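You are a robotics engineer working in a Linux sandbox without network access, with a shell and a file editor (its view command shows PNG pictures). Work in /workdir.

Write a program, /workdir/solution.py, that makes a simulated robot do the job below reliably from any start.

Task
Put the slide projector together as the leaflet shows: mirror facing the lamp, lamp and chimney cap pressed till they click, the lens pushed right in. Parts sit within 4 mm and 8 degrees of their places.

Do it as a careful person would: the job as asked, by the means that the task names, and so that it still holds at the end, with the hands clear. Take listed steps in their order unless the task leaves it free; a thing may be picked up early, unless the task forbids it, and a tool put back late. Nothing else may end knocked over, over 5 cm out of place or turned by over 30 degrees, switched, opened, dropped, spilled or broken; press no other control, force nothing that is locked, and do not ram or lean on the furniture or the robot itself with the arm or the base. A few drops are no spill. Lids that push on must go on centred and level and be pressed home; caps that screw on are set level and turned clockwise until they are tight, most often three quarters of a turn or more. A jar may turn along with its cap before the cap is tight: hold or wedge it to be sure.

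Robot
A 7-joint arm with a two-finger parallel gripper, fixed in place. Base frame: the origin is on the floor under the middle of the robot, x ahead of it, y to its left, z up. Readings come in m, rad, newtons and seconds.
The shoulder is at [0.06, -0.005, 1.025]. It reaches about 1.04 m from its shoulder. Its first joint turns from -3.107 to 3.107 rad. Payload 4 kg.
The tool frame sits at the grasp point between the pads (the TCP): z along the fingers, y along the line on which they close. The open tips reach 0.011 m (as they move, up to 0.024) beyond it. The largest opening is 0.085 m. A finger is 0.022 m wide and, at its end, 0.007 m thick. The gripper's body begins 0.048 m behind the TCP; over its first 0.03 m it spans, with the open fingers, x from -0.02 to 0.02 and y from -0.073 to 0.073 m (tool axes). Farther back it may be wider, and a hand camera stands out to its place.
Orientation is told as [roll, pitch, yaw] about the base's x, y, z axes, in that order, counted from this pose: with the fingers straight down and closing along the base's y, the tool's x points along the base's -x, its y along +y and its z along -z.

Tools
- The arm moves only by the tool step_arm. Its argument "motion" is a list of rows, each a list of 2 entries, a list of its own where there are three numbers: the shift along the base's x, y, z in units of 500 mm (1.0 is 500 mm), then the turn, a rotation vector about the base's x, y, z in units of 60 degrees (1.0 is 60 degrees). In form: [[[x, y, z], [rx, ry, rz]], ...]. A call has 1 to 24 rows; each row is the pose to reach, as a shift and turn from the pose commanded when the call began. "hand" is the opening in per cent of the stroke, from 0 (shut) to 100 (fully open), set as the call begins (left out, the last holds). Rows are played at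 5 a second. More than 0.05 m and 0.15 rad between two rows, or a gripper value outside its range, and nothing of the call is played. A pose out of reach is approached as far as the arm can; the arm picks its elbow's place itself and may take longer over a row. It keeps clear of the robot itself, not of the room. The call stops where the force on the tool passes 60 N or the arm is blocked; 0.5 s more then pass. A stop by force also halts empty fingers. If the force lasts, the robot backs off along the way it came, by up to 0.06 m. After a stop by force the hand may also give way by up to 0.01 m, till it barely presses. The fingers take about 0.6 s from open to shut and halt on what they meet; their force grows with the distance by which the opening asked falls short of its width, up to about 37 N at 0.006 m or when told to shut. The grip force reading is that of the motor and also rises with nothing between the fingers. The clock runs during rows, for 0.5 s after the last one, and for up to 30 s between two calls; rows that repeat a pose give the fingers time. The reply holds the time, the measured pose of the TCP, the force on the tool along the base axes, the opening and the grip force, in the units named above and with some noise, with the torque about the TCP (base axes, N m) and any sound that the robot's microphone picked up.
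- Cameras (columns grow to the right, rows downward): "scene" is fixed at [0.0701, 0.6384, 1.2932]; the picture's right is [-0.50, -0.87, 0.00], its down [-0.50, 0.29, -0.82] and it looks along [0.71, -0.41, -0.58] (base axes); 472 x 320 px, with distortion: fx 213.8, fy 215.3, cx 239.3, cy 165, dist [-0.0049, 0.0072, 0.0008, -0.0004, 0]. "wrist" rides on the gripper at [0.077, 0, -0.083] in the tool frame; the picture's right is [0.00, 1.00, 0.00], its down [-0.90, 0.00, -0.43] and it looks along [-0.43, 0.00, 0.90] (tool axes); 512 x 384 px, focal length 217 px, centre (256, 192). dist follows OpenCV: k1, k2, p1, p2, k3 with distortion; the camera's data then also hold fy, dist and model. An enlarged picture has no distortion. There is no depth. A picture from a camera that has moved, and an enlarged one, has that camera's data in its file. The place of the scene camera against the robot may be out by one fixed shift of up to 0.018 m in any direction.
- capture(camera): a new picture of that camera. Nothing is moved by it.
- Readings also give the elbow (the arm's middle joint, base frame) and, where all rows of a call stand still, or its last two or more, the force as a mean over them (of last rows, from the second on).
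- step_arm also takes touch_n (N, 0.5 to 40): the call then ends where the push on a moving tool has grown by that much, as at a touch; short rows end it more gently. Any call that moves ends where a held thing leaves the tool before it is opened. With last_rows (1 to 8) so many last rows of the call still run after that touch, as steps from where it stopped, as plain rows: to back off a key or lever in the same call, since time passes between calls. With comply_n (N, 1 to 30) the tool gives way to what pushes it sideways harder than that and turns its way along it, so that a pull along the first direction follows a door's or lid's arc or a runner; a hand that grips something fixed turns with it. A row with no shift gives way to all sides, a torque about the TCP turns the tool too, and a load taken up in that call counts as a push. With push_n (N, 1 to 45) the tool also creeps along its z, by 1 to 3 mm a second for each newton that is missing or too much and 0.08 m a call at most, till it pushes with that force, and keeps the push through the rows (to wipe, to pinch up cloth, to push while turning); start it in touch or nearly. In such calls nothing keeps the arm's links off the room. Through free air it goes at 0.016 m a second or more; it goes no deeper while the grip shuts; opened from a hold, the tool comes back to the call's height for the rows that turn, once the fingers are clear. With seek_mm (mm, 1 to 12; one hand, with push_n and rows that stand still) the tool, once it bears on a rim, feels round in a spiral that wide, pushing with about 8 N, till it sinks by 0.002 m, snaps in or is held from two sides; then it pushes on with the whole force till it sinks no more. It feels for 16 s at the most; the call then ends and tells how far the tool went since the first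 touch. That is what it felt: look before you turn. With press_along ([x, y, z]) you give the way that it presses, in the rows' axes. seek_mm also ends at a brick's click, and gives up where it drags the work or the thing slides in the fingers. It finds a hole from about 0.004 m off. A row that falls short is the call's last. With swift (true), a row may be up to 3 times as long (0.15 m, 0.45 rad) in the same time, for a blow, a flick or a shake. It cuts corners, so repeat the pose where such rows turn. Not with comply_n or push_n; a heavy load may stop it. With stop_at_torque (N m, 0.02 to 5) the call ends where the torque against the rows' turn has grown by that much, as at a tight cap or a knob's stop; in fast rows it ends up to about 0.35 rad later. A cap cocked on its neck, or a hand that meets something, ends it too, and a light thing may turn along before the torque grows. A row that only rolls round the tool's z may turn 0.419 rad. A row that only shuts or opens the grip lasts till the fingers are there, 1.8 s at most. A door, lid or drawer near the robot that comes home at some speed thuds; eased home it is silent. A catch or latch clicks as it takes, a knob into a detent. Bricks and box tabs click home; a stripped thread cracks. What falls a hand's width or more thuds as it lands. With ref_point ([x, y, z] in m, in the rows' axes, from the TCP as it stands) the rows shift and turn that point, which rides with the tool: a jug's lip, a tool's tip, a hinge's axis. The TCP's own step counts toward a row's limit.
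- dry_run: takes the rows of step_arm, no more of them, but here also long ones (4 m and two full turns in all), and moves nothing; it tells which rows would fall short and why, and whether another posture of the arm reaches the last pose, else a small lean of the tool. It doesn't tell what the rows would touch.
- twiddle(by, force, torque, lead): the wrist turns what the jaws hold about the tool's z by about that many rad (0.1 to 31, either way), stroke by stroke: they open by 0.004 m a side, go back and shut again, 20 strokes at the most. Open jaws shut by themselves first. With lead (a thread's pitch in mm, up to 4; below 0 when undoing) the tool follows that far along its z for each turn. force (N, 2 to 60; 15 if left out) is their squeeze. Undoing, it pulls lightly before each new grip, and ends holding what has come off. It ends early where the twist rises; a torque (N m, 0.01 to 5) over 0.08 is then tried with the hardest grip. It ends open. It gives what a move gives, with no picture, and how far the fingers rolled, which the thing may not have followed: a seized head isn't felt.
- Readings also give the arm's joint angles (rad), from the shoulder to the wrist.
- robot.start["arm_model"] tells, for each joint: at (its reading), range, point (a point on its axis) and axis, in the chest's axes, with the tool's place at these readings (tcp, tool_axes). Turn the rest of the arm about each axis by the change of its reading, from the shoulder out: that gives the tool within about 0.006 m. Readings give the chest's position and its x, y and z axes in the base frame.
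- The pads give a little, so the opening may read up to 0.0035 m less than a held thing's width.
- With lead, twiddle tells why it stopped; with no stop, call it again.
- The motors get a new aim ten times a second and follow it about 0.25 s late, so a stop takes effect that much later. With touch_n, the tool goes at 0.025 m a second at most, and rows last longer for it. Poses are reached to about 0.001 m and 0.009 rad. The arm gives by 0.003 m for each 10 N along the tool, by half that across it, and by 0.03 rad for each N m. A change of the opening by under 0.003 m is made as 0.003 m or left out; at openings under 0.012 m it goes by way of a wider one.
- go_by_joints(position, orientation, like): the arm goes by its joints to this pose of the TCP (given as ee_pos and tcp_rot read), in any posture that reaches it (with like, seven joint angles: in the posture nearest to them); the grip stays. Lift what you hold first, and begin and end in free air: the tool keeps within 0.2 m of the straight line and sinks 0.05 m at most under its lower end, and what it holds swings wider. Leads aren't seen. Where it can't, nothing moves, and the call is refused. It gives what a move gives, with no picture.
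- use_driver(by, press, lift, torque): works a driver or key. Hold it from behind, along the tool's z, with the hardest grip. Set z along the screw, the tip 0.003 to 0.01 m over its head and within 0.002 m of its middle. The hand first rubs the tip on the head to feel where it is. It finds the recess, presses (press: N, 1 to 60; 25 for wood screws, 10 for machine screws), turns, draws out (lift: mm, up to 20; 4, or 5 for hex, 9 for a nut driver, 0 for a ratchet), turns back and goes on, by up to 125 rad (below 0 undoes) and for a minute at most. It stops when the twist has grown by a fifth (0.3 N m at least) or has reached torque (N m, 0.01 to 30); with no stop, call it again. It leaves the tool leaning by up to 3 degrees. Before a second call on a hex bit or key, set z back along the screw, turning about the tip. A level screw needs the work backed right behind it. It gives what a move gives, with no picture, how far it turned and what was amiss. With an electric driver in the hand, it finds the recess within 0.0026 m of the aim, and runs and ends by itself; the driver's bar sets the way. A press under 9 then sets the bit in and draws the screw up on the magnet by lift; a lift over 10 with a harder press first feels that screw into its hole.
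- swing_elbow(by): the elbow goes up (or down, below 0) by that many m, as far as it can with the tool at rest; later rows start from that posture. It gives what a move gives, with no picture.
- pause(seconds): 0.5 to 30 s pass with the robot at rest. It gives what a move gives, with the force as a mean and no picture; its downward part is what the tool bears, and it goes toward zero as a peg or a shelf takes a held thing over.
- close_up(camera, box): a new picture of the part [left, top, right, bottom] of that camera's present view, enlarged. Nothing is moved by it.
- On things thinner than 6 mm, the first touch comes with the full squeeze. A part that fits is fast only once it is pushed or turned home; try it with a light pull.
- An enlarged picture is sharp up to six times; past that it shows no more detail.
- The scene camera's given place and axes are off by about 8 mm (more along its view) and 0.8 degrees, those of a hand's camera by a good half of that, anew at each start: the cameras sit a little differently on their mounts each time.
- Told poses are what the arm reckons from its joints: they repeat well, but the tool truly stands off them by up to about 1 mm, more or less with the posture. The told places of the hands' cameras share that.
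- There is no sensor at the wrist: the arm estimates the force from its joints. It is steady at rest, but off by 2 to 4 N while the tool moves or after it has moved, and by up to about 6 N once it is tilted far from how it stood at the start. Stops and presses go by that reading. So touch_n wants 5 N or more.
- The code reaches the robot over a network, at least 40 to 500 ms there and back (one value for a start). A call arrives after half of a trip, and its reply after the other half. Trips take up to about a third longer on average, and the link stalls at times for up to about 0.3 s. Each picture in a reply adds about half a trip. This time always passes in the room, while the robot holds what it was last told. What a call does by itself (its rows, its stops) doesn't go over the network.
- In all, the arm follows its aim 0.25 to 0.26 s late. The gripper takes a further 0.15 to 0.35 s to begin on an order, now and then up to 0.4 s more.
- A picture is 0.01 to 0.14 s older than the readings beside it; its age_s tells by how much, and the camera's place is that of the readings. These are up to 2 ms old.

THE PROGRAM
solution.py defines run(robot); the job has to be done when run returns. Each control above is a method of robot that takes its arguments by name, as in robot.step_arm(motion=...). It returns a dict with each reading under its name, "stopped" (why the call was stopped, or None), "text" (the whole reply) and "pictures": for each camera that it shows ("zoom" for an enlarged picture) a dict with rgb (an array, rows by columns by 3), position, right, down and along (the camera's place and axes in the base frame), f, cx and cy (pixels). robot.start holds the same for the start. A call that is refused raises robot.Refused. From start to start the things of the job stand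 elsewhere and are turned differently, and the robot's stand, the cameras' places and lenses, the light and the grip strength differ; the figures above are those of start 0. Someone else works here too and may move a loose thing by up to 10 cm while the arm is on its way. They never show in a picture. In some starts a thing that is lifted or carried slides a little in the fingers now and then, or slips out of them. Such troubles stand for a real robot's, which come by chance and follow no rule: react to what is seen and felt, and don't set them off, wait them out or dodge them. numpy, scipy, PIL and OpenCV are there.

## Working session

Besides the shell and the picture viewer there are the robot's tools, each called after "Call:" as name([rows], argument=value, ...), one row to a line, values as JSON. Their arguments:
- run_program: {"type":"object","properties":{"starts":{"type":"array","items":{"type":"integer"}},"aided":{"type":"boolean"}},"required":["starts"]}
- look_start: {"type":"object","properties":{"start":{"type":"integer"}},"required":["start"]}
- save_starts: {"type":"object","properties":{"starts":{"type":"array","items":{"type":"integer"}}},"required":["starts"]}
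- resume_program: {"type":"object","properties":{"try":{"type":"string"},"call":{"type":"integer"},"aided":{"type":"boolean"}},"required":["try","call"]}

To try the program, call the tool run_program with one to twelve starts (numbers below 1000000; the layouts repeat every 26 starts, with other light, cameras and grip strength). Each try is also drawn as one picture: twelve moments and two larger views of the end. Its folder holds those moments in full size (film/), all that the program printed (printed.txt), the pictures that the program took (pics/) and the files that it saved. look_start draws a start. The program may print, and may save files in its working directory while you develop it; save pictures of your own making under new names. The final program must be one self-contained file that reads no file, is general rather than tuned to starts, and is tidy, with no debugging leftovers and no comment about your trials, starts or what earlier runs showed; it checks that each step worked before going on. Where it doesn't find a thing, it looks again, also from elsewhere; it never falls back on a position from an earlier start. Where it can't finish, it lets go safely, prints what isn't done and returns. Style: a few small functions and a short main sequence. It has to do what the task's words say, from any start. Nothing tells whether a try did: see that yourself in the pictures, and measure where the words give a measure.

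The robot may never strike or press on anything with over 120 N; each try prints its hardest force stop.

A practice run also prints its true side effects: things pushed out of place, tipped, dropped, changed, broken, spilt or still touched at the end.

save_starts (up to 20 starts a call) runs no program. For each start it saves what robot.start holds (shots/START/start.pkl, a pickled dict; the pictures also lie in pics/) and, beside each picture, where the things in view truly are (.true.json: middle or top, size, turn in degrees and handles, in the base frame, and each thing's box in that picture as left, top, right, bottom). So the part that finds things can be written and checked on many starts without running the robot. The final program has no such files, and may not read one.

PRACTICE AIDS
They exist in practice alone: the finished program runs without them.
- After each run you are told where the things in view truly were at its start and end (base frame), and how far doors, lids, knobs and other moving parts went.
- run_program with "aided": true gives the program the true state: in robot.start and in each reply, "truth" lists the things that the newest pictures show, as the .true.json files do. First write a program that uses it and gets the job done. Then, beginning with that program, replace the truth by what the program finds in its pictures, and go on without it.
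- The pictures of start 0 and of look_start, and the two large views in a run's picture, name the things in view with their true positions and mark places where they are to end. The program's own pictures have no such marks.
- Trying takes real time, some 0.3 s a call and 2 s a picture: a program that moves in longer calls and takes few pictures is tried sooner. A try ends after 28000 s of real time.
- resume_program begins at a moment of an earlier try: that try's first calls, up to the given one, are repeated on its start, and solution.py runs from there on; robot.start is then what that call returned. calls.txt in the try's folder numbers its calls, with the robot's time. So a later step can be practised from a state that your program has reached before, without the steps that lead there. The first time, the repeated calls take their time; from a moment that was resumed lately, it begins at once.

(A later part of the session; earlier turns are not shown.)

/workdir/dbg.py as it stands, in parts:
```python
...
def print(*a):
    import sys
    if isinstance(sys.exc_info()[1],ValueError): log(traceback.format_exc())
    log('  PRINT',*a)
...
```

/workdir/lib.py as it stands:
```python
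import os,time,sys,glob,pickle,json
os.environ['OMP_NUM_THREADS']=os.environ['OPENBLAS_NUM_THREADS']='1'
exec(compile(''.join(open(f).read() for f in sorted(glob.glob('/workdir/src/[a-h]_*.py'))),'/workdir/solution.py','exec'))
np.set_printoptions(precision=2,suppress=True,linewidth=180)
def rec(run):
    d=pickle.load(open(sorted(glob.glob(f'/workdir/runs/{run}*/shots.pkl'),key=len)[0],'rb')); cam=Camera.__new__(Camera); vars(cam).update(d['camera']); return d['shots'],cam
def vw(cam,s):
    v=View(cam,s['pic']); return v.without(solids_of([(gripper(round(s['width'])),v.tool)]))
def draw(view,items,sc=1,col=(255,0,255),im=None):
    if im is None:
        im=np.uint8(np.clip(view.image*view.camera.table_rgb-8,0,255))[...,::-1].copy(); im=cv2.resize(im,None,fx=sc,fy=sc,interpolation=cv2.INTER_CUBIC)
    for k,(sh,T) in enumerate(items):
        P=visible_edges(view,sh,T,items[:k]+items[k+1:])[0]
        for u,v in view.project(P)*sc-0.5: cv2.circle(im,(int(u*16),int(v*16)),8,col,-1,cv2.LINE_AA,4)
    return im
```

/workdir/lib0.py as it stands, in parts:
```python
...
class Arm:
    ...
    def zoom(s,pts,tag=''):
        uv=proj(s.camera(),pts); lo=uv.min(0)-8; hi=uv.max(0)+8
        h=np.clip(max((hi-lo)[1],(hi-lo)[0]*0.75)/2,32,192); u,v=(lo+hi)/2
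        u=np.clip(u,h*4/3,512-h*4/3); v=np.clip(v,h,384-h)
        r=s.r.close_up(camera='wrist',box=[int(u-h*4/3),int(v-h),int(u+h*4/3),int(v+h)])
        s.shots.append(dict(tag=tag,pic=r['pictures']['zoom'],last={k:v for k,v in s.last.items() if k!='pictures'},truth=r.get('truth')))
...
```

Call:
run_program(starts=[200,201,202,203,204,205,206,207,208,209])

```text
start 200: the program ran to its end; ended at 647 s after 305 calls; force stops 0; side effects: none; picture: runs/058_start200/film.png
truly, at the start (base frame, m): projector base middle [0.624, 0.085, 0.782], turned 128.0 degrees; lamp mirror middle [0.661, 0.392, 0.779], turned -84.0 degrees; condenser lens middle [0.657, 0.43, 0.779], turned -84.0 degrees; heat filter middle [0.669, 0.317, 0.779], turned -84.0 degrees; condenser lens middle [0.665, 0.355, 0.779], turned -84.0 degrees; lamp hood middle [0.953, 0.366, 0.785], turned -22.0 degrees; slide carrier middle [0.569, -0.112, 0.773], turned -93.0 degrees; mountain slide middle [0.578, -0.158, 0.769], turned -93.0 degrees; mountain slide middle [0.576, -0.196, 0.769], turned -93.0 degrees; projection lens middle [0.573, -0.254, 0.781], turned -93.0 degrees; projector lamp middle [0.564, 0.275, 0.753], turned -48.0 degrees; chimney cap middle [0.799, 0.053, 0.751], turned 170.0 degrees; optics block middle [0.665, 0.359, 0.75], turned -84.0 degrees
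truly, at the end (base frame, m): projector base middle [0.624, 0.086, 0.782], turned 128.0 degrees; lamp hood middle [0.647, 0.056, 0.809], turned 128.0 degrees; slide carrier middle [0.608, 0.157, 0.777], turned 128.0 degrees; mountain slide middle [0.584, 0.138, 0.794], turned 128.0 degrees; mountain slide middle [0.632, 0.176, 0.794], turned 128.0 degrees; projection lens middle [0.553, 0.175, 0.793], turned 128.0 degrees; chimney cap middle [0.665, 0.033, 0.858], turned -153.0 degrees; slide block middle [0.576, -0.187, 0.754], turned -93.0 degrees
The projector is put together.

start 201: the program ran to its end; ended at 585 s after 253 calls; force stops 0; side effects: none; picture: runs/058_start201/film.png
truly, at the start (base frame, m): projector base middle [0.674, 0.064, 0.782], turned -61.0 degrees; lamp mirror middle [0.534, 0.36, 0.779], turned -92.0 degrees; condenser lens middle [0.535, 0.398, 0.779], turned -92.0 degrees; heat filter middle [0.532, 0.284, 0.779], turned -92.0 degrees; condenser lens middle [0.533, 0.322, 0.779], turned -92.0 degrees; lamp hood middle [0.883, 0.309, 0.785], turned 172.0 degrees; slide carrier middle [0.593, -0.169, 0.773], turned -69.0 degrees; mountain slide middle [0.62, -0.208, 0.769], turned -69.0 degrees; mountain slide middle [0.633, -0.243, 0.769], turned -69.0 degrees; projection lens middle [0.654, -0.297, 0.781], turned -69.0 degrees; projector lamp middle [0.703, 0.283, 0.752], turned -157.0 degrees; chimney cap middle [0.826, -0.119, 0.751], turned 95.0 degrees; optics block middle [0.533, 0.326, 0.75], turned -92.0 degrees
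truly, at the end (base frame, m): projector base middle [0.674, 0.064, 0.782], turned -61.0 degrees; lamp hood middle [0.657, 0.097, 0.809], turned -61.0 degrees; slide carrier middle [0.679, -0.009, 0.777], turned -61.0 degrees; mountain slide middle [0.705, 0.007, 0.794], turned -61.0 degrees; mountain slide middle [0.652, -0.023, 0.794], turned -61.0 degrees; projection lens middle [0.729, -0.036, 0.793], turned -61.0 degrees; chimney cap middle [0.643, 0.123, 0.858], turned -63.0 degrees; optics block middle [0.533, 0.326, 0.75], turned -91.0 degrees; slide block middle [0.63, -0.234, 0.754], turned -69.0 degrees
The projector is put together.

start 202: the program ran to its end; ended at 710 s after 305 calls; force stops 0; side effects: none; picture: runs/058_start202/film.png
truly, at the start (base frame, m): projector base middle [0.509, -0.006, 0.782], turned 73.0 degrees; lamp mirror middle [0.462, 0.407, 0.779], turned -65.0 degrees; condenser lens middle [0.446, 0.442, 0.779], turned -65.0 degrees; heat filter middle [0.494, 0.338, 0.779], turned -65.0 degrees; condenser lens middle [0.478, 0.373, 0.779], turned -65.0 degrees; lamp hood middle [0.688, 0.267, 0.785], turned -117.0 degrees; slide carrier middle [0.608, -0.268, 0.773], turned -101.0 degrees; mountain slide middle [0.609, -0.315, 0.769], turned -101.0 degrees; mountain slide middle [0.602, -0.352, 0.769], turned -101.0 degrees; projection lens middle [0.591, -0.408, 0.781], turned -101.0 degrees; projector lamp middle [0.477, 0.198, 0.753], turned -157.0 degrees; chimney cap middle [0.656, -0.054, 0.751], turned -15.0 degrees; slide block middle [0.604, -0.343, 0.754], turned -101.0 degrees
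truly, at the end (base frame, m): projector base middle [0.509, -0.006, 0.782], turned 73.0 degrees; heat filter middle [0.509, -0.008, 0.784], turned 73.0 degrees; condenser lens middle [0.516, 0.02, 0.784], turned 73.0 degrees; lamp hood middle [0.498, -0.041, 0.809], turned 73.0 degrees; slide carrier middle [0.558, 0.048, 0.777], turned 73.0 degrees; mountain slide middle [0.529, 0.056, 0.794], turned 73.0 degrees; mountain slide middle [0.588, 0.038, 0.794], turned 73.0 degrees; projection lens middle [0.542, 0.103, 0.793], turned 73.0 degrees; chimney cap middle [0.49, -0.069, 0.858], turned -53.0 degrees
The projector is put together.

start 203: the program ran to its end; ended at 674 s after 312 calls; force stops 0; side effects: none; picture: runs/058_start203/film.png
truly, at the start (base frame, m): projector base middle [0.616, 0.111, 0.782], turned 127.0 degrees; lamp mirror middle [0.539, 0.406, 0.779], turned -99.0 degrees; condenser lens middle [0.545, 0.444, 0.779], turned -99.0 degrees; heat filter middle [0.528, 0.331, 0.779], turned -99.0 degrees; condenser lens middle [0.534, 0.369, 0.779], turned -99.0 degrees; lamp hood middle [0.811, 0.243, 0.785], turned 87.0 degrees; slide carrier middle [0.5, -0.129, 0.773], turned -74.0 degrees; mountain slide middle [0.524, -0.169, 0.769], turned -74.0 degrees; mountain slide middle [0.534, -0.206, 0.769], turned -74.0 degrees; projection lens middle [0.551, -0.261, 0.781], turned -74.0 degrees; projector lamp middle [0.636, 0.396, 0.753], turned -61.0 degrees; chimney cap middle [0.779, -0.13, 0.751], turned 91.0 degrees; slide block middle [0.532, -0.198, 0.754], turned -74.0 degrees
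truly, at the end (base frame, m): projector base middle [0.616, 0.111, 0.782], turned 127.0 degrees; condenser lens middle [0.6, 0.131, 0.783], turned 127.0 degrees; lamp hood middle [0.638, 0.082, 0.809], turned 127.0 degrees; slide carrier middle [0.6, 0.181, 0.777], turned 127.0 degrees; mountain slide middle [0.576, 0.163, 0.794], turned 127.0 degrees; mountain slide middle [0.625, 0.199, 0.794], turned 127.0 degrees; projection lens middle [0.546, 0.201, 0.793], turned 127.0 degrees; chimney cap middle [0.656, 0.059, 0.858], turned 83.0 degrees; optics block middle [0.535, 0.372, 0.75], turned -99.0 degrees; slide block middle [0.532, -0.198, 0.754], turned -74.0 degrees
The projector is put together.

start 204: the program ran to its end; ended at 705 s after 309 calls; force stops 0; side effects: none; picture: runs/058_start204/film.png
truly, at the start (base frame, m): projector base middle [0.705, 0.034, 0.782], turned 12.0 degrees; lamp mirror middle [0.652, 0.371, 0.779], turned -69.0 degrees; condenser lens middle [0.639, 0.406, 0.779], turned -69.0 degrees; heat filter middle [0.679, 0.3, 0.779], turned -69.0 degrees; condenser lens middle [0.666, 0.335, 0.779], turned -69.0 degrees; lamp hood middle [0.843, 0.287, 0.785], turned -134.0 degrees; slide carrier middle [0.647, -0.19, 0.773], turned -81.0 degrees; mountain slide middle [0.665, -0.233, 0.769], turned -81.0 degrees; mountain slide middle [0.67, -0.271, 0.769], turned -81.0 degrees; projection lens middle [0.679, -0.327, 0.781], turned -81.0 degrees; projector lamp middle [0.712, 0.146, 0.753], turned -103.0 degrees; chimney cap middle [0.793, -0.163, 0.751], turned 170.0 degrees; optics block middle [0.664, 0.339, 0.75], turned -69.0 degrees
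truly, at the end (base frame, m): projector base middle [0.664, 0.033, 0.782], turned 13.0 degrees; lamp hood middle [0.629, 0.025, 0.809], turned 13.0 degrees; slide carrier middle [0.735, 0.018, 0.777], turned 13.0 degrees; mountain slide middle [0.728, 0.049, 0.794], turned 13.0 degrees; mountain slide middle [0.742, -0.011, 0.794], turned 13.0 degrees; projection lens middle [0.777, 0.059, 0.793], turned 14.0 degrees; chimney cap middle [0.6, 0.018, 0.858], turned 159.0 degrees
The projector is put together.

start 205: the program ran to its end; ended at 652 s after 309 calls; force stops 0; side effects: none; picture: runs/058_start205/film.png
truly, at the start (base frame, m): projector base middle [0.793, 0.04, 0.782], turned 161.0 degrees; lamp mirror middle [0.665, 0.285, 0.779], turned -90.0 degrees; condenser lens middle [0.666, 0.323, 0.779], turned -90.0 degrees; heat filter middle [0.665, 0.209, 0.779], turned -90.0 degrees; condenser lens middle [0.665, 0.247, 0.779], turned -90.0 degrees; lamp hood middle [0.736, 0.449, 0.785], turned 140.0 degrees; slide carrier middle [0.727, -0.267, 0.773], turned -125.0 degrees; mountain slide middle [0.71, -0.31, 0.769], turned -125.0 degrees; mountain slide middle [0.688, -0.341, 0.769], turned -125.0 degrees; projection lens middle [0.655, -0.388, 0.781], turned -125.0 degrees; projector lamp middle [0.569, 0.238, 0.752], turned -91.0 degrees; chimney cap middle [0.749, -0.171, 0.751], turned 13.0 degrees; optics block middle [0.665, 0.251, 0.75], turned -90.0 degrees
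truly, at the end (base frame, m): projector base middle [0.772, 0.042, 0.782], turned 162.0 degrees; condenser lens middle [0.748, 0.05, 0.783], turned 162.0 degrees; lamp hood middle [0.807, 0.031, 0.809], turned 162.0 degrees; slide carrier middle [0.719, 0.092, 0.777], turned 162.0 degrees; mountain slide middle [0.71, 0.062, 0.794], turned -18.0 degrees; mountain slide middle [0.729, 0.121, 0.794], turned -18.0 degrees; projection lens middle [0.663, 0.076, 0.793], turned 162.0 degrees; chimney cap middle [0.836, 0.022, 0.858], turned 130.0 degrees; optics block middle [0.665, 0.251, 0.75], turned -90.0 degrees
The projector is put together.

start 206: the program ran to its end; ended at 609 s after 256 calls; force stops 0; side effects: none; picture: runs/058_start206/film.png
truly, at the start (base frame, m): projector base middle [0.591, 0.023, 0.782], turned 27.0 degrees; lamp mirror middle [0.479, 0.342, 0.779], turned -89.0 degrees; condenser lens middle [0.478, 0.38, 0.779], turned -89.0 degrees; heat filter middle [0.481, 0.266, 0.779], turned -89.0 degrees; condenser lens middle [0.48, 0.304, 0.779], turned -89.0 degrees; lamp hood middle [0.77, 0.28, 0.785], turned 173.0 degrees; slide carrier middle [0.622, -0.189, 0.773], turned -115.0 degrees; mountain slide middle [0.613, -0.235, 0.769], turned -115.0 degrees; mountain slide middle [0.597, -0.269, 0.769], turned -115.0 degrees; projection lens middle [0.573, -0.321, 0.781], turned -115.0 degrees; projector lamp middle [0.631, 0.243, 0.753], turned 102.0 degrees; chimney cap middle [0.814, -0.197, 0.751], turned 6.0 degrees; slide block middle [0.6, -0.262, 0.754], turned -115.0 degrees
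truly, at the end (base frame, m): projector base middle [0.591, 0.023, 0.782], turned 27.0 degrees; heat filter middle [0.59, 0.022, 0.784], turned 27.0 degrees; condenser lens middle [0.614, 0.035, 0.784], turned 27.0 degrees; lamp hood middle [0.558, 0.006, 0.809], turned 27.0 degrees; slide carrier middle [0.664, 0.024, 0.777], turned 27.0 degrees; mountain slide middle [0.65, 0.052, 0.794], turned 27.0 degrees; mountain slide middle [0.678, -0.004, 0.794], turned 26.0 degrees; projection lens middle [0.693, 0.074, 0.793], turned 27.0 degrees; chimney cap middle [0.532, -0.007, 0.858], turned -43.0 degrees; optics block middle [0.48, 0.308, 0.75], turned -89.0 degrees; slide block middle [0.6, -0.262, 0.754], turned -114.0 degrees
The projector is put together.

start 207: the program ran to its end; ended at 566 s after 259 calls; force stops 0; side effects: none; picture: runs/058_start207/film.png
truly, at the start (base frame, m): projector base middle [0.653, -0.045, 0.782], turned -80.0 degrees; lamp mirror middle [0.631, 0.279, 0.779], turned -75.0 degrees; condenser lens middle [0.621, 0.316, 0.779], turned -75.0 degrees; heat filter middle [0.65, 0.206, 0.779], turned -75.0 degrees; condenser lens middle [0.64, 0.242, 0.779], turned -75.0 degrees; lamp hood middle [0.775, 0.291, 0.785], turned 92.0 degrees; slide carrier middle [0.654, -0.271, 0.773], turned -121.0 degrees; mountain slide middle [0.64, -0.316, 0.769], turned -121.0 degrees; mountain slide middle [0.62, -0.348, 0.769], turned -121.0 degrees; projection lens middle [0.591, -0.398, 0.781], turned -121.0 degrees; projector lamp middle [0.528, 0.184, 0.753], turned 139.0 degrees; chimney cap middle [0.793, -0.237, 0.751], turned -6.0 degrees; optics block middle [0.639, 0.246, 0.75], turned -75.0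 degrees
truly, at the end (base frame, m): projector base middle [0.653, -0.045, 0.782], turned -80.0 degrees; lamp hood middle [0.646, -0.009, 0.809], turned -80.0 degrees; slide carrier middle [0.634, -0.115, 0.777], turned -80.0 degrees; mountain slide middle [0.664, -0.11, 0.794], turned -80.0 degrees; mountain slide middle [0.604, -0.12, 0.794], turned -80.0 degrees; projection lens middle [0.673, -0.157, 0.793], turned -80.0 degrees; chimney cap middle [0.641, 0.02, 0.858], turned 140.0 degrees; optics block middle [0.639, 0.246, 0.75], turned -75.0 degrees
The projector is put together.

start 208: the program ran to its end; ended at 710 s after 318 calls; force stops 0; side effects: none; picture: runs/058_start208/film.png
truly, at the start (base frame, m): projector base middle [0.645, 0.064, 0.782], turned -18.0 degrees; lamp mirror middle [0.624, 0.392, 0.779], turned -90.0 degrees; condenser lens middle [0.624, 0.43, 0.779], turned -90.0 degrees; heat filter middle [0.624, 0.316, 0.779], turned -90.0 degrees; condenser lens middle [0.624, 0.354, 0.779], turned -90.0 degrees; lamp hood middle [0.824, 0.419, 0.785], turned -66.0 degrees; slide carrier middle [0.633, -0.1, 0.773], turned -112.0 degrees; mountain slide middle [0.625, -0.147, 0.769], turned -112.0 degrees; mountain slide middle [0.611, -0.182, 0.769], turned -112.0 degrees; projection lens middle [0.589, -0.235, 0.781], turned -112.0 degrees; projector lamp middle [0.506, 0.29, 0.753], turned 167.0 degrees; chimney cap middle [0.776, -0.181, 0.751], turned 47.0 degrees; slide block middle [0.614, -0.174, 0.754], turned -112.0 degrees
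truly, at the end (base frame, m): projector base middle [0.645, 0.064, 0.782], turned -18.0 degrees; heat filter middle [0.643, 0.064, 0.784], turned -18.0 degrees; condenser lens middle [0.67, 0.056, 0.784], turned -18.0 degrees; lamp hood middle [0.611, 0.074, 0.809], turned -18.0 degrees; slide carrier middle [0.698, 0.014, 0.777], turned -17.0 degrees; mountain slide middle [0.708, 0.044, 0.794], turned -17.0 degrees; mountain slide middle [0.688, -0.015, 0.794], turned -17.0 degrees; projection lens middle [0.754, 0.03, 0.793], turned -18.0 degrees; chimney cap middle [0.582, 0.083, 0.858], turned -127.0 degrees; slide block middle [0.614, -0.174, 0.754], turned -112.0 degrees
Trouble: the lamp lies the other way round
Trouble: the lens does not go in
Trouble: a pose was out of reach
The projector is put together.

start 209: the program ran to its end; ended at 680 s after 310 calls; force stops 0; side effects: none; picture: runs/058_start209/film.png
truly, at the start (base frame, m): projector base middle [0.676, 0.098, 0.782], turned 21.0 degrees; lamp mirror middle [0.496, 0.372, 0.779], turned -88.0 degrees; condenser lens middle [0.494, 0.41, 0.779], turned -88.0 degrees; heat filter middle [0.498, 0.296, 0.779], turned -88.0 degrees; condenser lens middle [0.497, 0.334, 0.779], turned -88.0 degrees; lamp hood middle [0.837, 0.453, 0.785], turned -104.0 degrees; slide carrier middle [0.612, -0.06, 0.773], turned -68.0 degrees; mountain slide middle [0.639, -0.098, 0.769], turned -68.0 degrees; mountain slide middle [0.653, -0.133, 0.769], turned -68.0 degrees; projection lens middle [0.674, -0.187, 0.781], turned -68.0 degrees; projector lamp middle [0.64, 0.228, 0.752], turned 83.0 degrees; chimney cap middle [0.814, -0.126, 0.751], turned 76.0 degrees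; slide block middle [0.65, -0.125, 0.754], turned -68.0 degrees
truly, at the end (base frame, m): projector base middle [0.675, 0.098, 0.782], turned 21.0 degrees; lamp hood middle [0.641, 0.084, 0.809], turned 21.0 degrees; slide carrier middle [0.747, 0.093, 0.777], turned 21.0 degrees; mountain slide middle [0.736, 0.122, 0.794], turned 21.0 degrees; mountain slide middle [0.759, 0.064, 0.794], turned 21.0 degrees; projection lens middle [0.781, 0.139, 0.793], turned 21.0 degrees; chimney cap middle [0.614, 0.073, 0.858], turned -61.0 degrees; slide block middle [0.65, -0.125, 0.754], turned -68.0 degrees; optics block middle [0.497, 0.338, 0.75], turned -88.0 degrees
Trouble: the hood lies the other way round
Trouble: the hood lies the other way round
The projector is put together.
```

```bash
cd /workdir && ls runs/058_start205 runs/058_start205/film; ls runs/058_start205/pics | wc -l; ls runs/058_start205/pics | tail -50 | tr '\n' ' '; ls *.png pics | head -40; cat sv.py | head -30
```

```text
runs/058_start205:
calls.txt
film
film.png
pics
printed.txt
solution.py

runs/058_start205/film:
00_0s.png
01_36s.png
02_89s.png
03_111s.png
04_145s.png
05_181s.png
06_229s.png
07_301s.png
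08_373s.png
09_440s.png
10_542s.png
11_652s.png
180
262_wrist.json 262_wrist.png 265_wrist.json 265_wrist.png 268_zoom.json 268_zoom.png 274_wrist.json 274_wrist.png 276_zoom.json 276_zoom.png 282_zoom.json 282_zoom.png 284_wrist.json 284_wrist.png 287_zoom.json 287_zoom.png 295_wrist.json 295_wrist.png 297_wrist.json 297_wrist.png 300_zoom.json 300_zoom.png 306_wrist.json 306_wrist.png 309_zoom.json 309_zoom.png 315_zoom.json 315_zoom.png 318_zoom.json 318_zoom.png 320_zoom.json 320_zoom.png 322_zoom.json 322_zoom.png 324_wrist.json 324_wrist.png 328_zoom.json 328_zoom.png 333_wrist.json 333_wrist.png 335_zoom.json 335_zoom.png 341_zoom.json 341_zoom.png 344_wrist.json 344_wrist.png 346_wrist.json 346_wrist.png 348_wrist.json 348_wrist.png a.png
m1.png
m14.png
m17.png
m2.png
m29.png
m32.png
m41.png
mb.png
mc.png
mh.png
ml.png
mo.png
ms.png

pics:
# show shots: python3 sv.py RUN call call ...   (draws the believed things over the pictures)
from lib import *
shots,cam=rec(sys.argv[1]); sc=Scene(); S={t.name:t.shape for t in sc.things}; ims=[]
for c in sys.argv[2:]:
    raw=c.endswith('r'); s=[s for s in shots if s['call']==int(c.rstrip('r'))][0]; cam.mount=s.get('mount',cam.mount); v=vw(cam,s)
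    items=[] if raw else [(S[n],T) for n,(T,h) in s.get('things',{}).items()]
    im=draw(v,[]); im=np.uint8(255*(im/255.)**0.7); im=draw(v,items,im=im)
    if not raw and s.get('fits') and s['fits'][-1][3]<0.4 and s['fits'][-1][0] in S: draw(v,[(S[s['fits'][-1][0]],s['fits'][-1][2])],col=(255,255,0),im=im)
    cv2.putText(im,c,(5,20),0,0.6,(0,0,255),2); ims.append(cv2.resize(im,(512,384)))
while len(ims)%min(3,len(ims)): ims.append(0*ims[0])
n=min(3,len(ims)); cv2.imwrite('m1.png',np.vstack([np.hstack(ims[i:i+n]) for i in range(0,len(ims),n)]))
```

View /workdir/runs/058_start205/film.png

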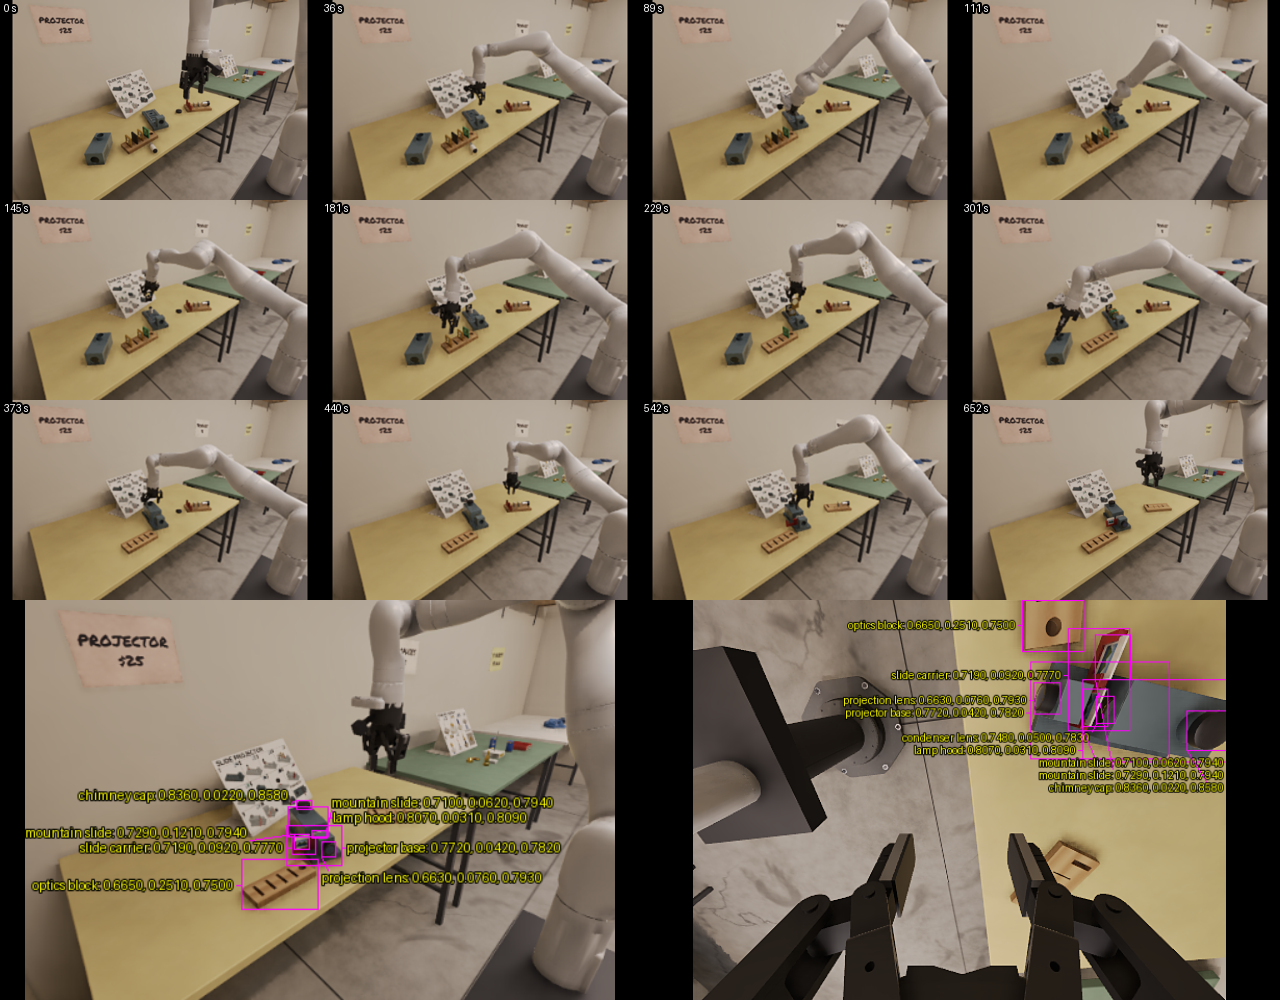

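```bash
cd /workdir && python3 - <<'EOF'
import cv2,numpy as np,glob
fs=['runs/058_start205/pics/%s.png'%n for n in ('276_zoom','287_zoom','300_zoom','309_zoom','318_zoom','320_zoom')]
ims=[cv2.resize(cv2.imread(f),(512,384)) for f in fs]
cv2.imwrite('m1.png',np.vstack([np.hstack(ims[:3]),np.hstack(ims[3:])]))
EOF
ls runs | head -20; ls runs/00[1-4]*/ | head -60
```

```text
002_start1
004_start0
005_start0
006_start0
007_start0
008_start13
009_start13
010_start13
011_start13
012_start13
013_start13
014_start13
015_start13
016_start13
017_start14
017_start18
017_start2
017_start23
017_start31
017_start32
runs/002_start1/:
pics

runs/004_start0/:
calls.txt
film
film.png
pics
printed.txt
solution.py
```

View /workdir/m1.png

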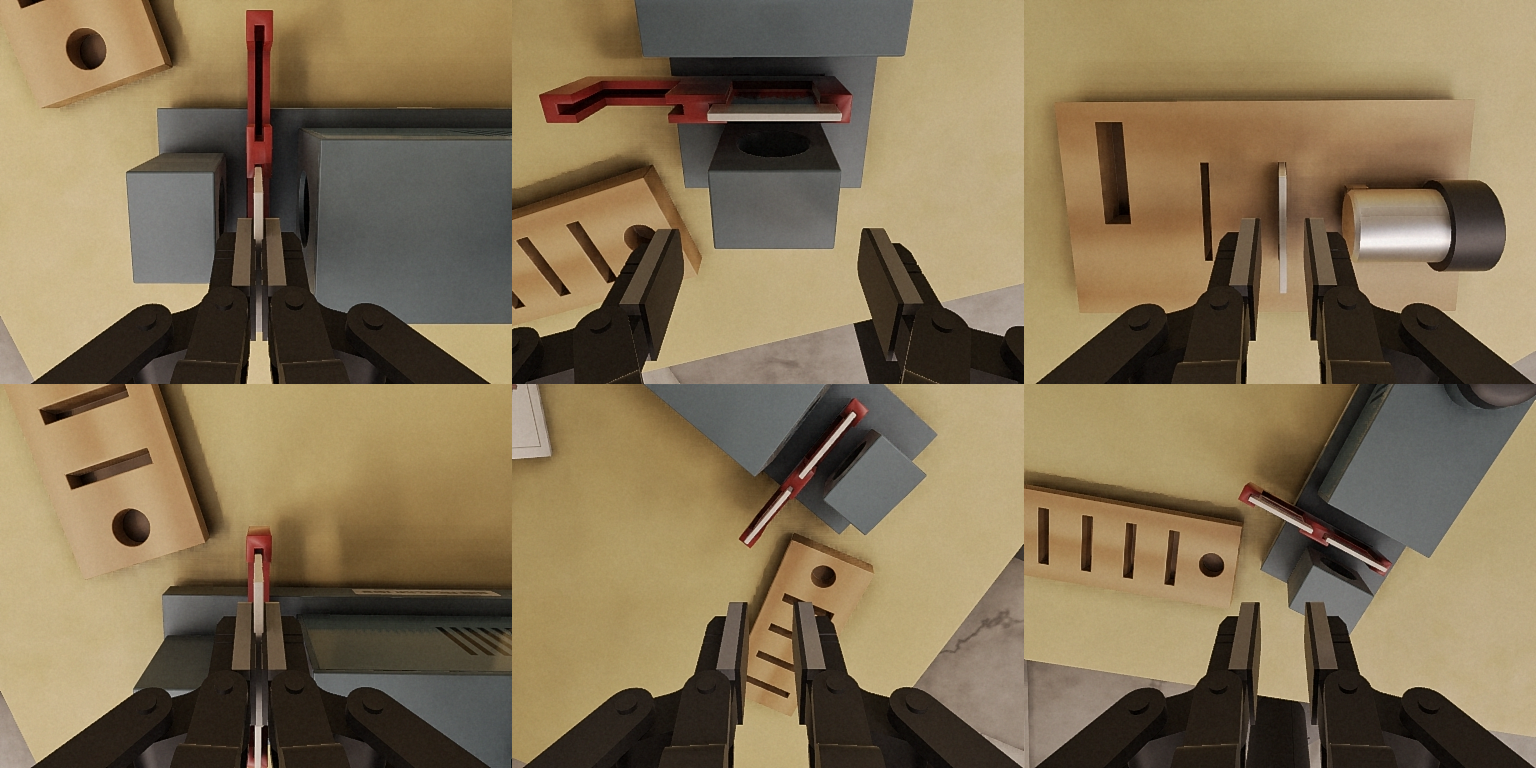

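```bash
cd /workdir && for r in 004_start0 005_start0 006_start0 007_start0; do echo $r; ls runs/$r/pics | grep png | tr '\n' ' '; echo; done; python3 - <<'EOF'
import cv2,numpy as np,glob
fs=sorted(glob.glob('runs/00[45]_start0/pics/*zoom.png'))[:40]
ims=[]
for f in fs:
    im=cv2.resize(cv2.imread(f),(256,192)); cv2.putText(im,f[5:8]+'/'+f.split('/')[-1][:3],(3,14),0,0.5,(0,0,255),1); ims.append(im)
while len(ims)%6: ims.append(0*ims[0])
cv2.imwrite('m1.png',np.vstack([np.hstack(ims[i:i+6]) for i in range(0,len(ims),6)]))
EOF
```

```text
004_start0
000_scene.png 000_wrist.png 002_wrist.png 003_zoom.png 004_zoom.png 005_zoom.png 006_zoom.png 007_zoom.png 008_zoom.png 009_zoom.png 010_zoom.png 
005_start0
000_scene.png 000_wrist.png 002_wrist.png 003_zoom.png 004_zoom.png 005_zoom.png 006_zoom.png 007_zoom.png 008_zoom.png 009_zoom.png 010_zoom.png 011_zoom.png 012_zoom.png 013_zoom.png 014_zoom.png 
006_start0
000_scene.png 000_wrist.png 005_zoom.png 009_zoom.png 012_zoom.png 016_zoom.png 019_zoom.png 023_zoom.png 027_zoom.png 030_zoom.png 034_zoom.png 038_zoom.png 041_zoom.png 045_zoom.png 049_zoom.png 052_zoom.png 
007_start0
000_scene.png 000_wrist.png 037_zoom.png 038_wrist.png 042_zoom.png 043_wrist.png 047_zoom.png 048_wrist.png 051_zoom.png 052_wrist.png 
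```

View /workdir/m1.png

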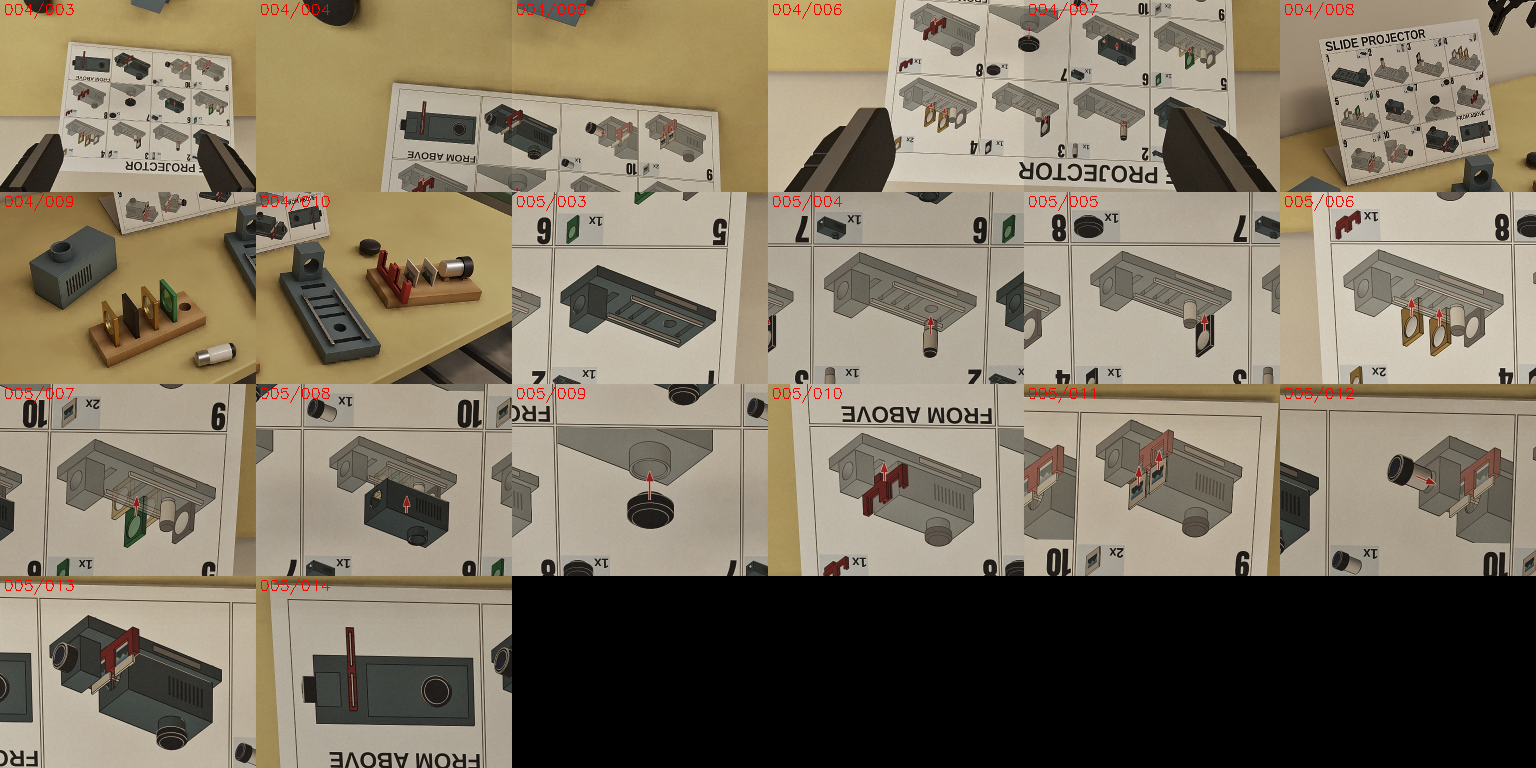

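```bash
cd /workdir && python3 - <<'EOF'
import cv2,numpy as np,glob
a=cv2.imread('runs/005_start0/pics/011_zoom.png'); print(a.shape)
h,w=a.shape[:2]
a=cv2.rotate(a[int(.15*h):int(.98*h),int(.25*w):int(.75*w)],cv2.ROTATE_180); a=cv2.resize(a,(512,640),interpolation=cv2.INTER_CUBIC)
fs=sorted(glob.glob('runs/006_start0/pics/*zoom.png'))
ims=[]
for f in fs:
    im=cv2.resize(cv2.imread(f),(256,160)); cv2.putText(im,f.split('/')[-1][:3],(3,14),0,0.5,(0,0,255),1); ims.append(im)
while len(ims)%4: ims.append(0*ims[0])
cv2.imwrite('m1.png',np.hstack([a,np.vstack([np.hstack(ims[i:i+4]) for i in range(0,len(ims),4)])]))
EOF
```

```text
(384, 512, 3)
```

View /workdir/m1.png

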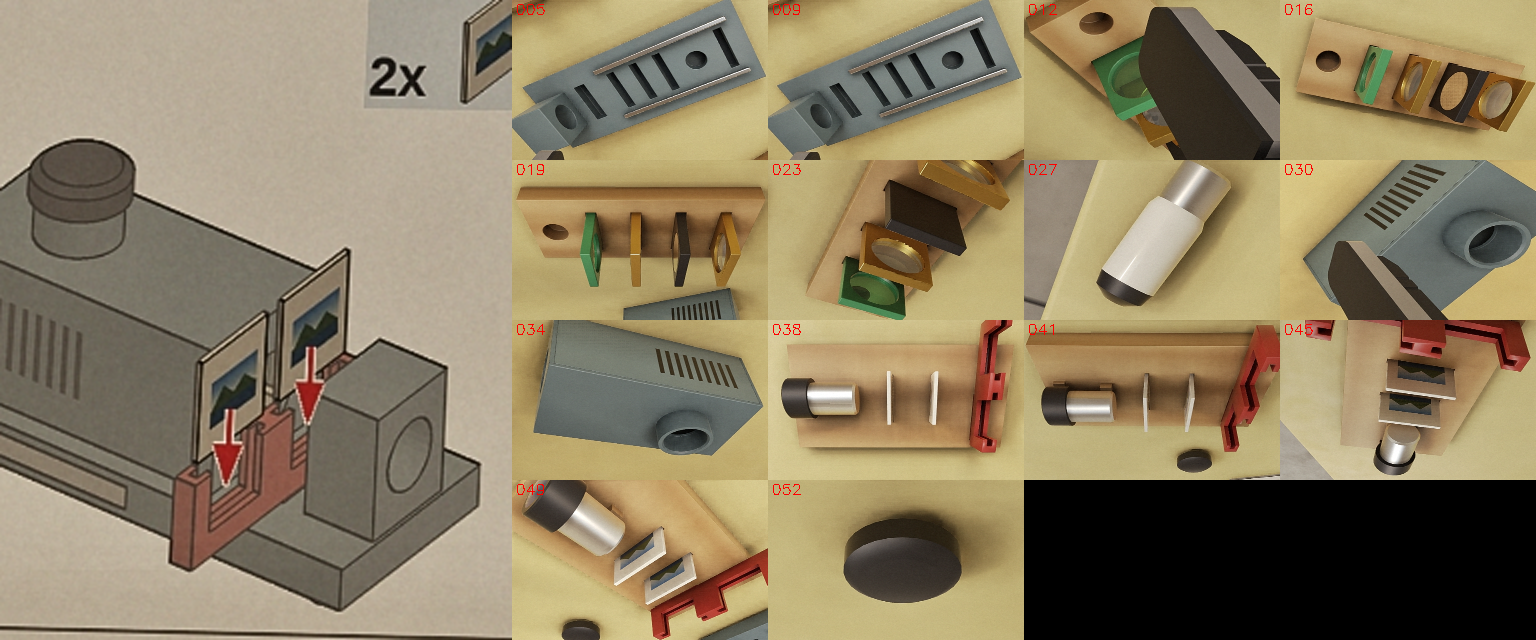

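```bash
cd /workdir && cat lib.py | head -30; cat pt3.py | head -50; ls shots | head -40 | tr '\n' ' '
```

```text
import os,time,sys,glob,pickle,json
os.environ['OMP_NUM_THREADS']=os.environ['OPENBLAS_NUM_THREADS']='1'
exec(compile(''.join(open(f).read() for f in sorted(glob.glob('/workdir/src/[a-h]_*.py'))),'/workdir/solution.py','exec'))
np.set_printoptions(precision=2,suppress=True,linewidth=180)
def rec(run):
    d=pickle.load(open(sorted(glob.glob(f'/workdir/runs/{run}*/shots.pkl'),key=len)[0],'rb')); cam=Camera.__new__(Camera); vars(cam).update(d['camera']); return d['shots'],cam
def vw(cam,s):
    v=View(cam,s['pic']); return v.without(solids_of([(gripper(round(s['width'])),v.tool)]))
def draw(view,items,sc=1,col=(255,0,255),im=None):
    if im is None:
        im=np.uint8(np.clip(view.image*view.camera.table_rgb-8,0,255))[...,::-1].copy(); im=cv2.resize(im,None,fx=sc,fy=sc,interpolation=cv2.INTER_CUBIC)
    for k,(sh,T) in enumerate(items):
        P=visible_edges(view,sh,T,items[:k]+items[k+1:])[0]
        for u,v in view.project(P)*sc-0.5: cv2.circle(im,(int(u*16),int(v*16)),8,col,-1,cv2.LINE_AA,4)
    return im
import pt; from pt import *
# how far the held part tilts on its routes (hood), and the plans for hood and slides
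for s in map(int,sys.argv[1:]):
    b=Builder.__new__(Builder); b.scene=sc=layout(s); b.arm=arm=FakeArm(); b.whim=0; o=f'{s:2d}'; t0=time.time()
    for part in sc.parts[:10]:
      for rep in range(3):
        if part.holder is part.home.holder: break
        if part.name!='hood' and 'slide' not in part.name[4:]: part.holder,part.place=part.home.holder,part.home.place; break
        p=b.plan(part,True) or b.plan(part,False)
        if not p: o+=' NONE'; part.holder,part.place=part.home.holder,part.home.place; break
        h,seat,_=p; A=part.pose@h.tool; G=seat.pose; arm.width=h.width; arm.pose=A; part.holder,part.place=arm,inv(h.tool)
        A=raised(A,way_out(part.shape,part.pose,h,Z,sc.standing())); H=pose(seat.out*way_out(part.shape,G,h,seat.out,sc.standing()))@G@h.tool
        try: r=route(A,above(H,b.load,sc.standing()),b.load,sc.standing()); P=path([A,*r],10)@part.place; tilt=f'{len(r)}v{np.degrees(np.arccos(P[:,2,2].min())):.0f}'
        except Trouble as e: tilt='!'
        o+=f' {part.name[:4]}:c{h.cost*100:.0f}'+('>' if seat.holder is not part.home.holder else 't' if not np.allclose(seat.place[:3,:3],part.home.place[:3,:3]) else '')+f',{tilt}'
        part.holder,part.place=seat.holder,seat.place
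    print(o,round(time.time()-t0),flush=True)
0 1 10 11 12 13 14 15 16 17 18 19 2 20 21 22 23 24 25 26 27 28 29 3 30 31 32 33 34 35 36 37 38 39 4 5 6 7 8 9 
```

```bash
cd /workdir && for f in runs/0[345]*/log.txt; do n=$(grep -c -E 'plan .* False \(' $f); [ $n -gt 0 ] && { s=${f#runs/}; s=${s%/log.txt}; k=${s#*start}; echo "$s L$((k%26)): $(grep -E 'plan .* False \(' $f | awk '{print $2,$3}' | sort | uniq -c | tr '\n' ';' | tr -s ' ')"; }; done 2>/dev/null | tail -40
```

```text
032_start49 L23:  2 rear condenser;
034_start1 L1:  4 slide carrier;
034_start11 L11:  4 slide carrier;
034_start16 L16:  4 slide carrier;
034_start3 L3:  1 first slide; 4 second slide;
034_start5 L5:  4 slide carrier;
034_start8 L8:  4 slide carrier;
035_start1 L1:  1 second slide;
035_start16 L16:  3 first slide; 2 second slide;
035_start3 L3:  1 first slide;
035_start8 L8:  1 first slide;
039_start83 L5:  1 lamp False;
040_start127 L23:  3 first slide;
041_start153 L23:  1 first slide;
043_start13 L13:  4 slide carrier;
043_start15 L15:  3 slide carrier;
043_start20 L20:  3 slide carrier;
043_start24 L24:  4 slide carrier;
043_start4 L4:  2 slide carrier;
043_start7 L7:  4 slide carrier;
044_start171 L15:  1 second slide;
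045_start1 L1:  1 slide carrier;
045_start14 L14:  1 slide carrier;
045_start17 L17:  1 slide carrier;
045_start20 L20:  2 slide carrier;
045_start5 L5:  2 slide carrier;
045_start9 L9:  1 slide carrier;
046_start172 L16:  2 first slide;
046_start179 L23:  1 first slide; 1 lens False;
050_start192 L10:  1 hood False;
```

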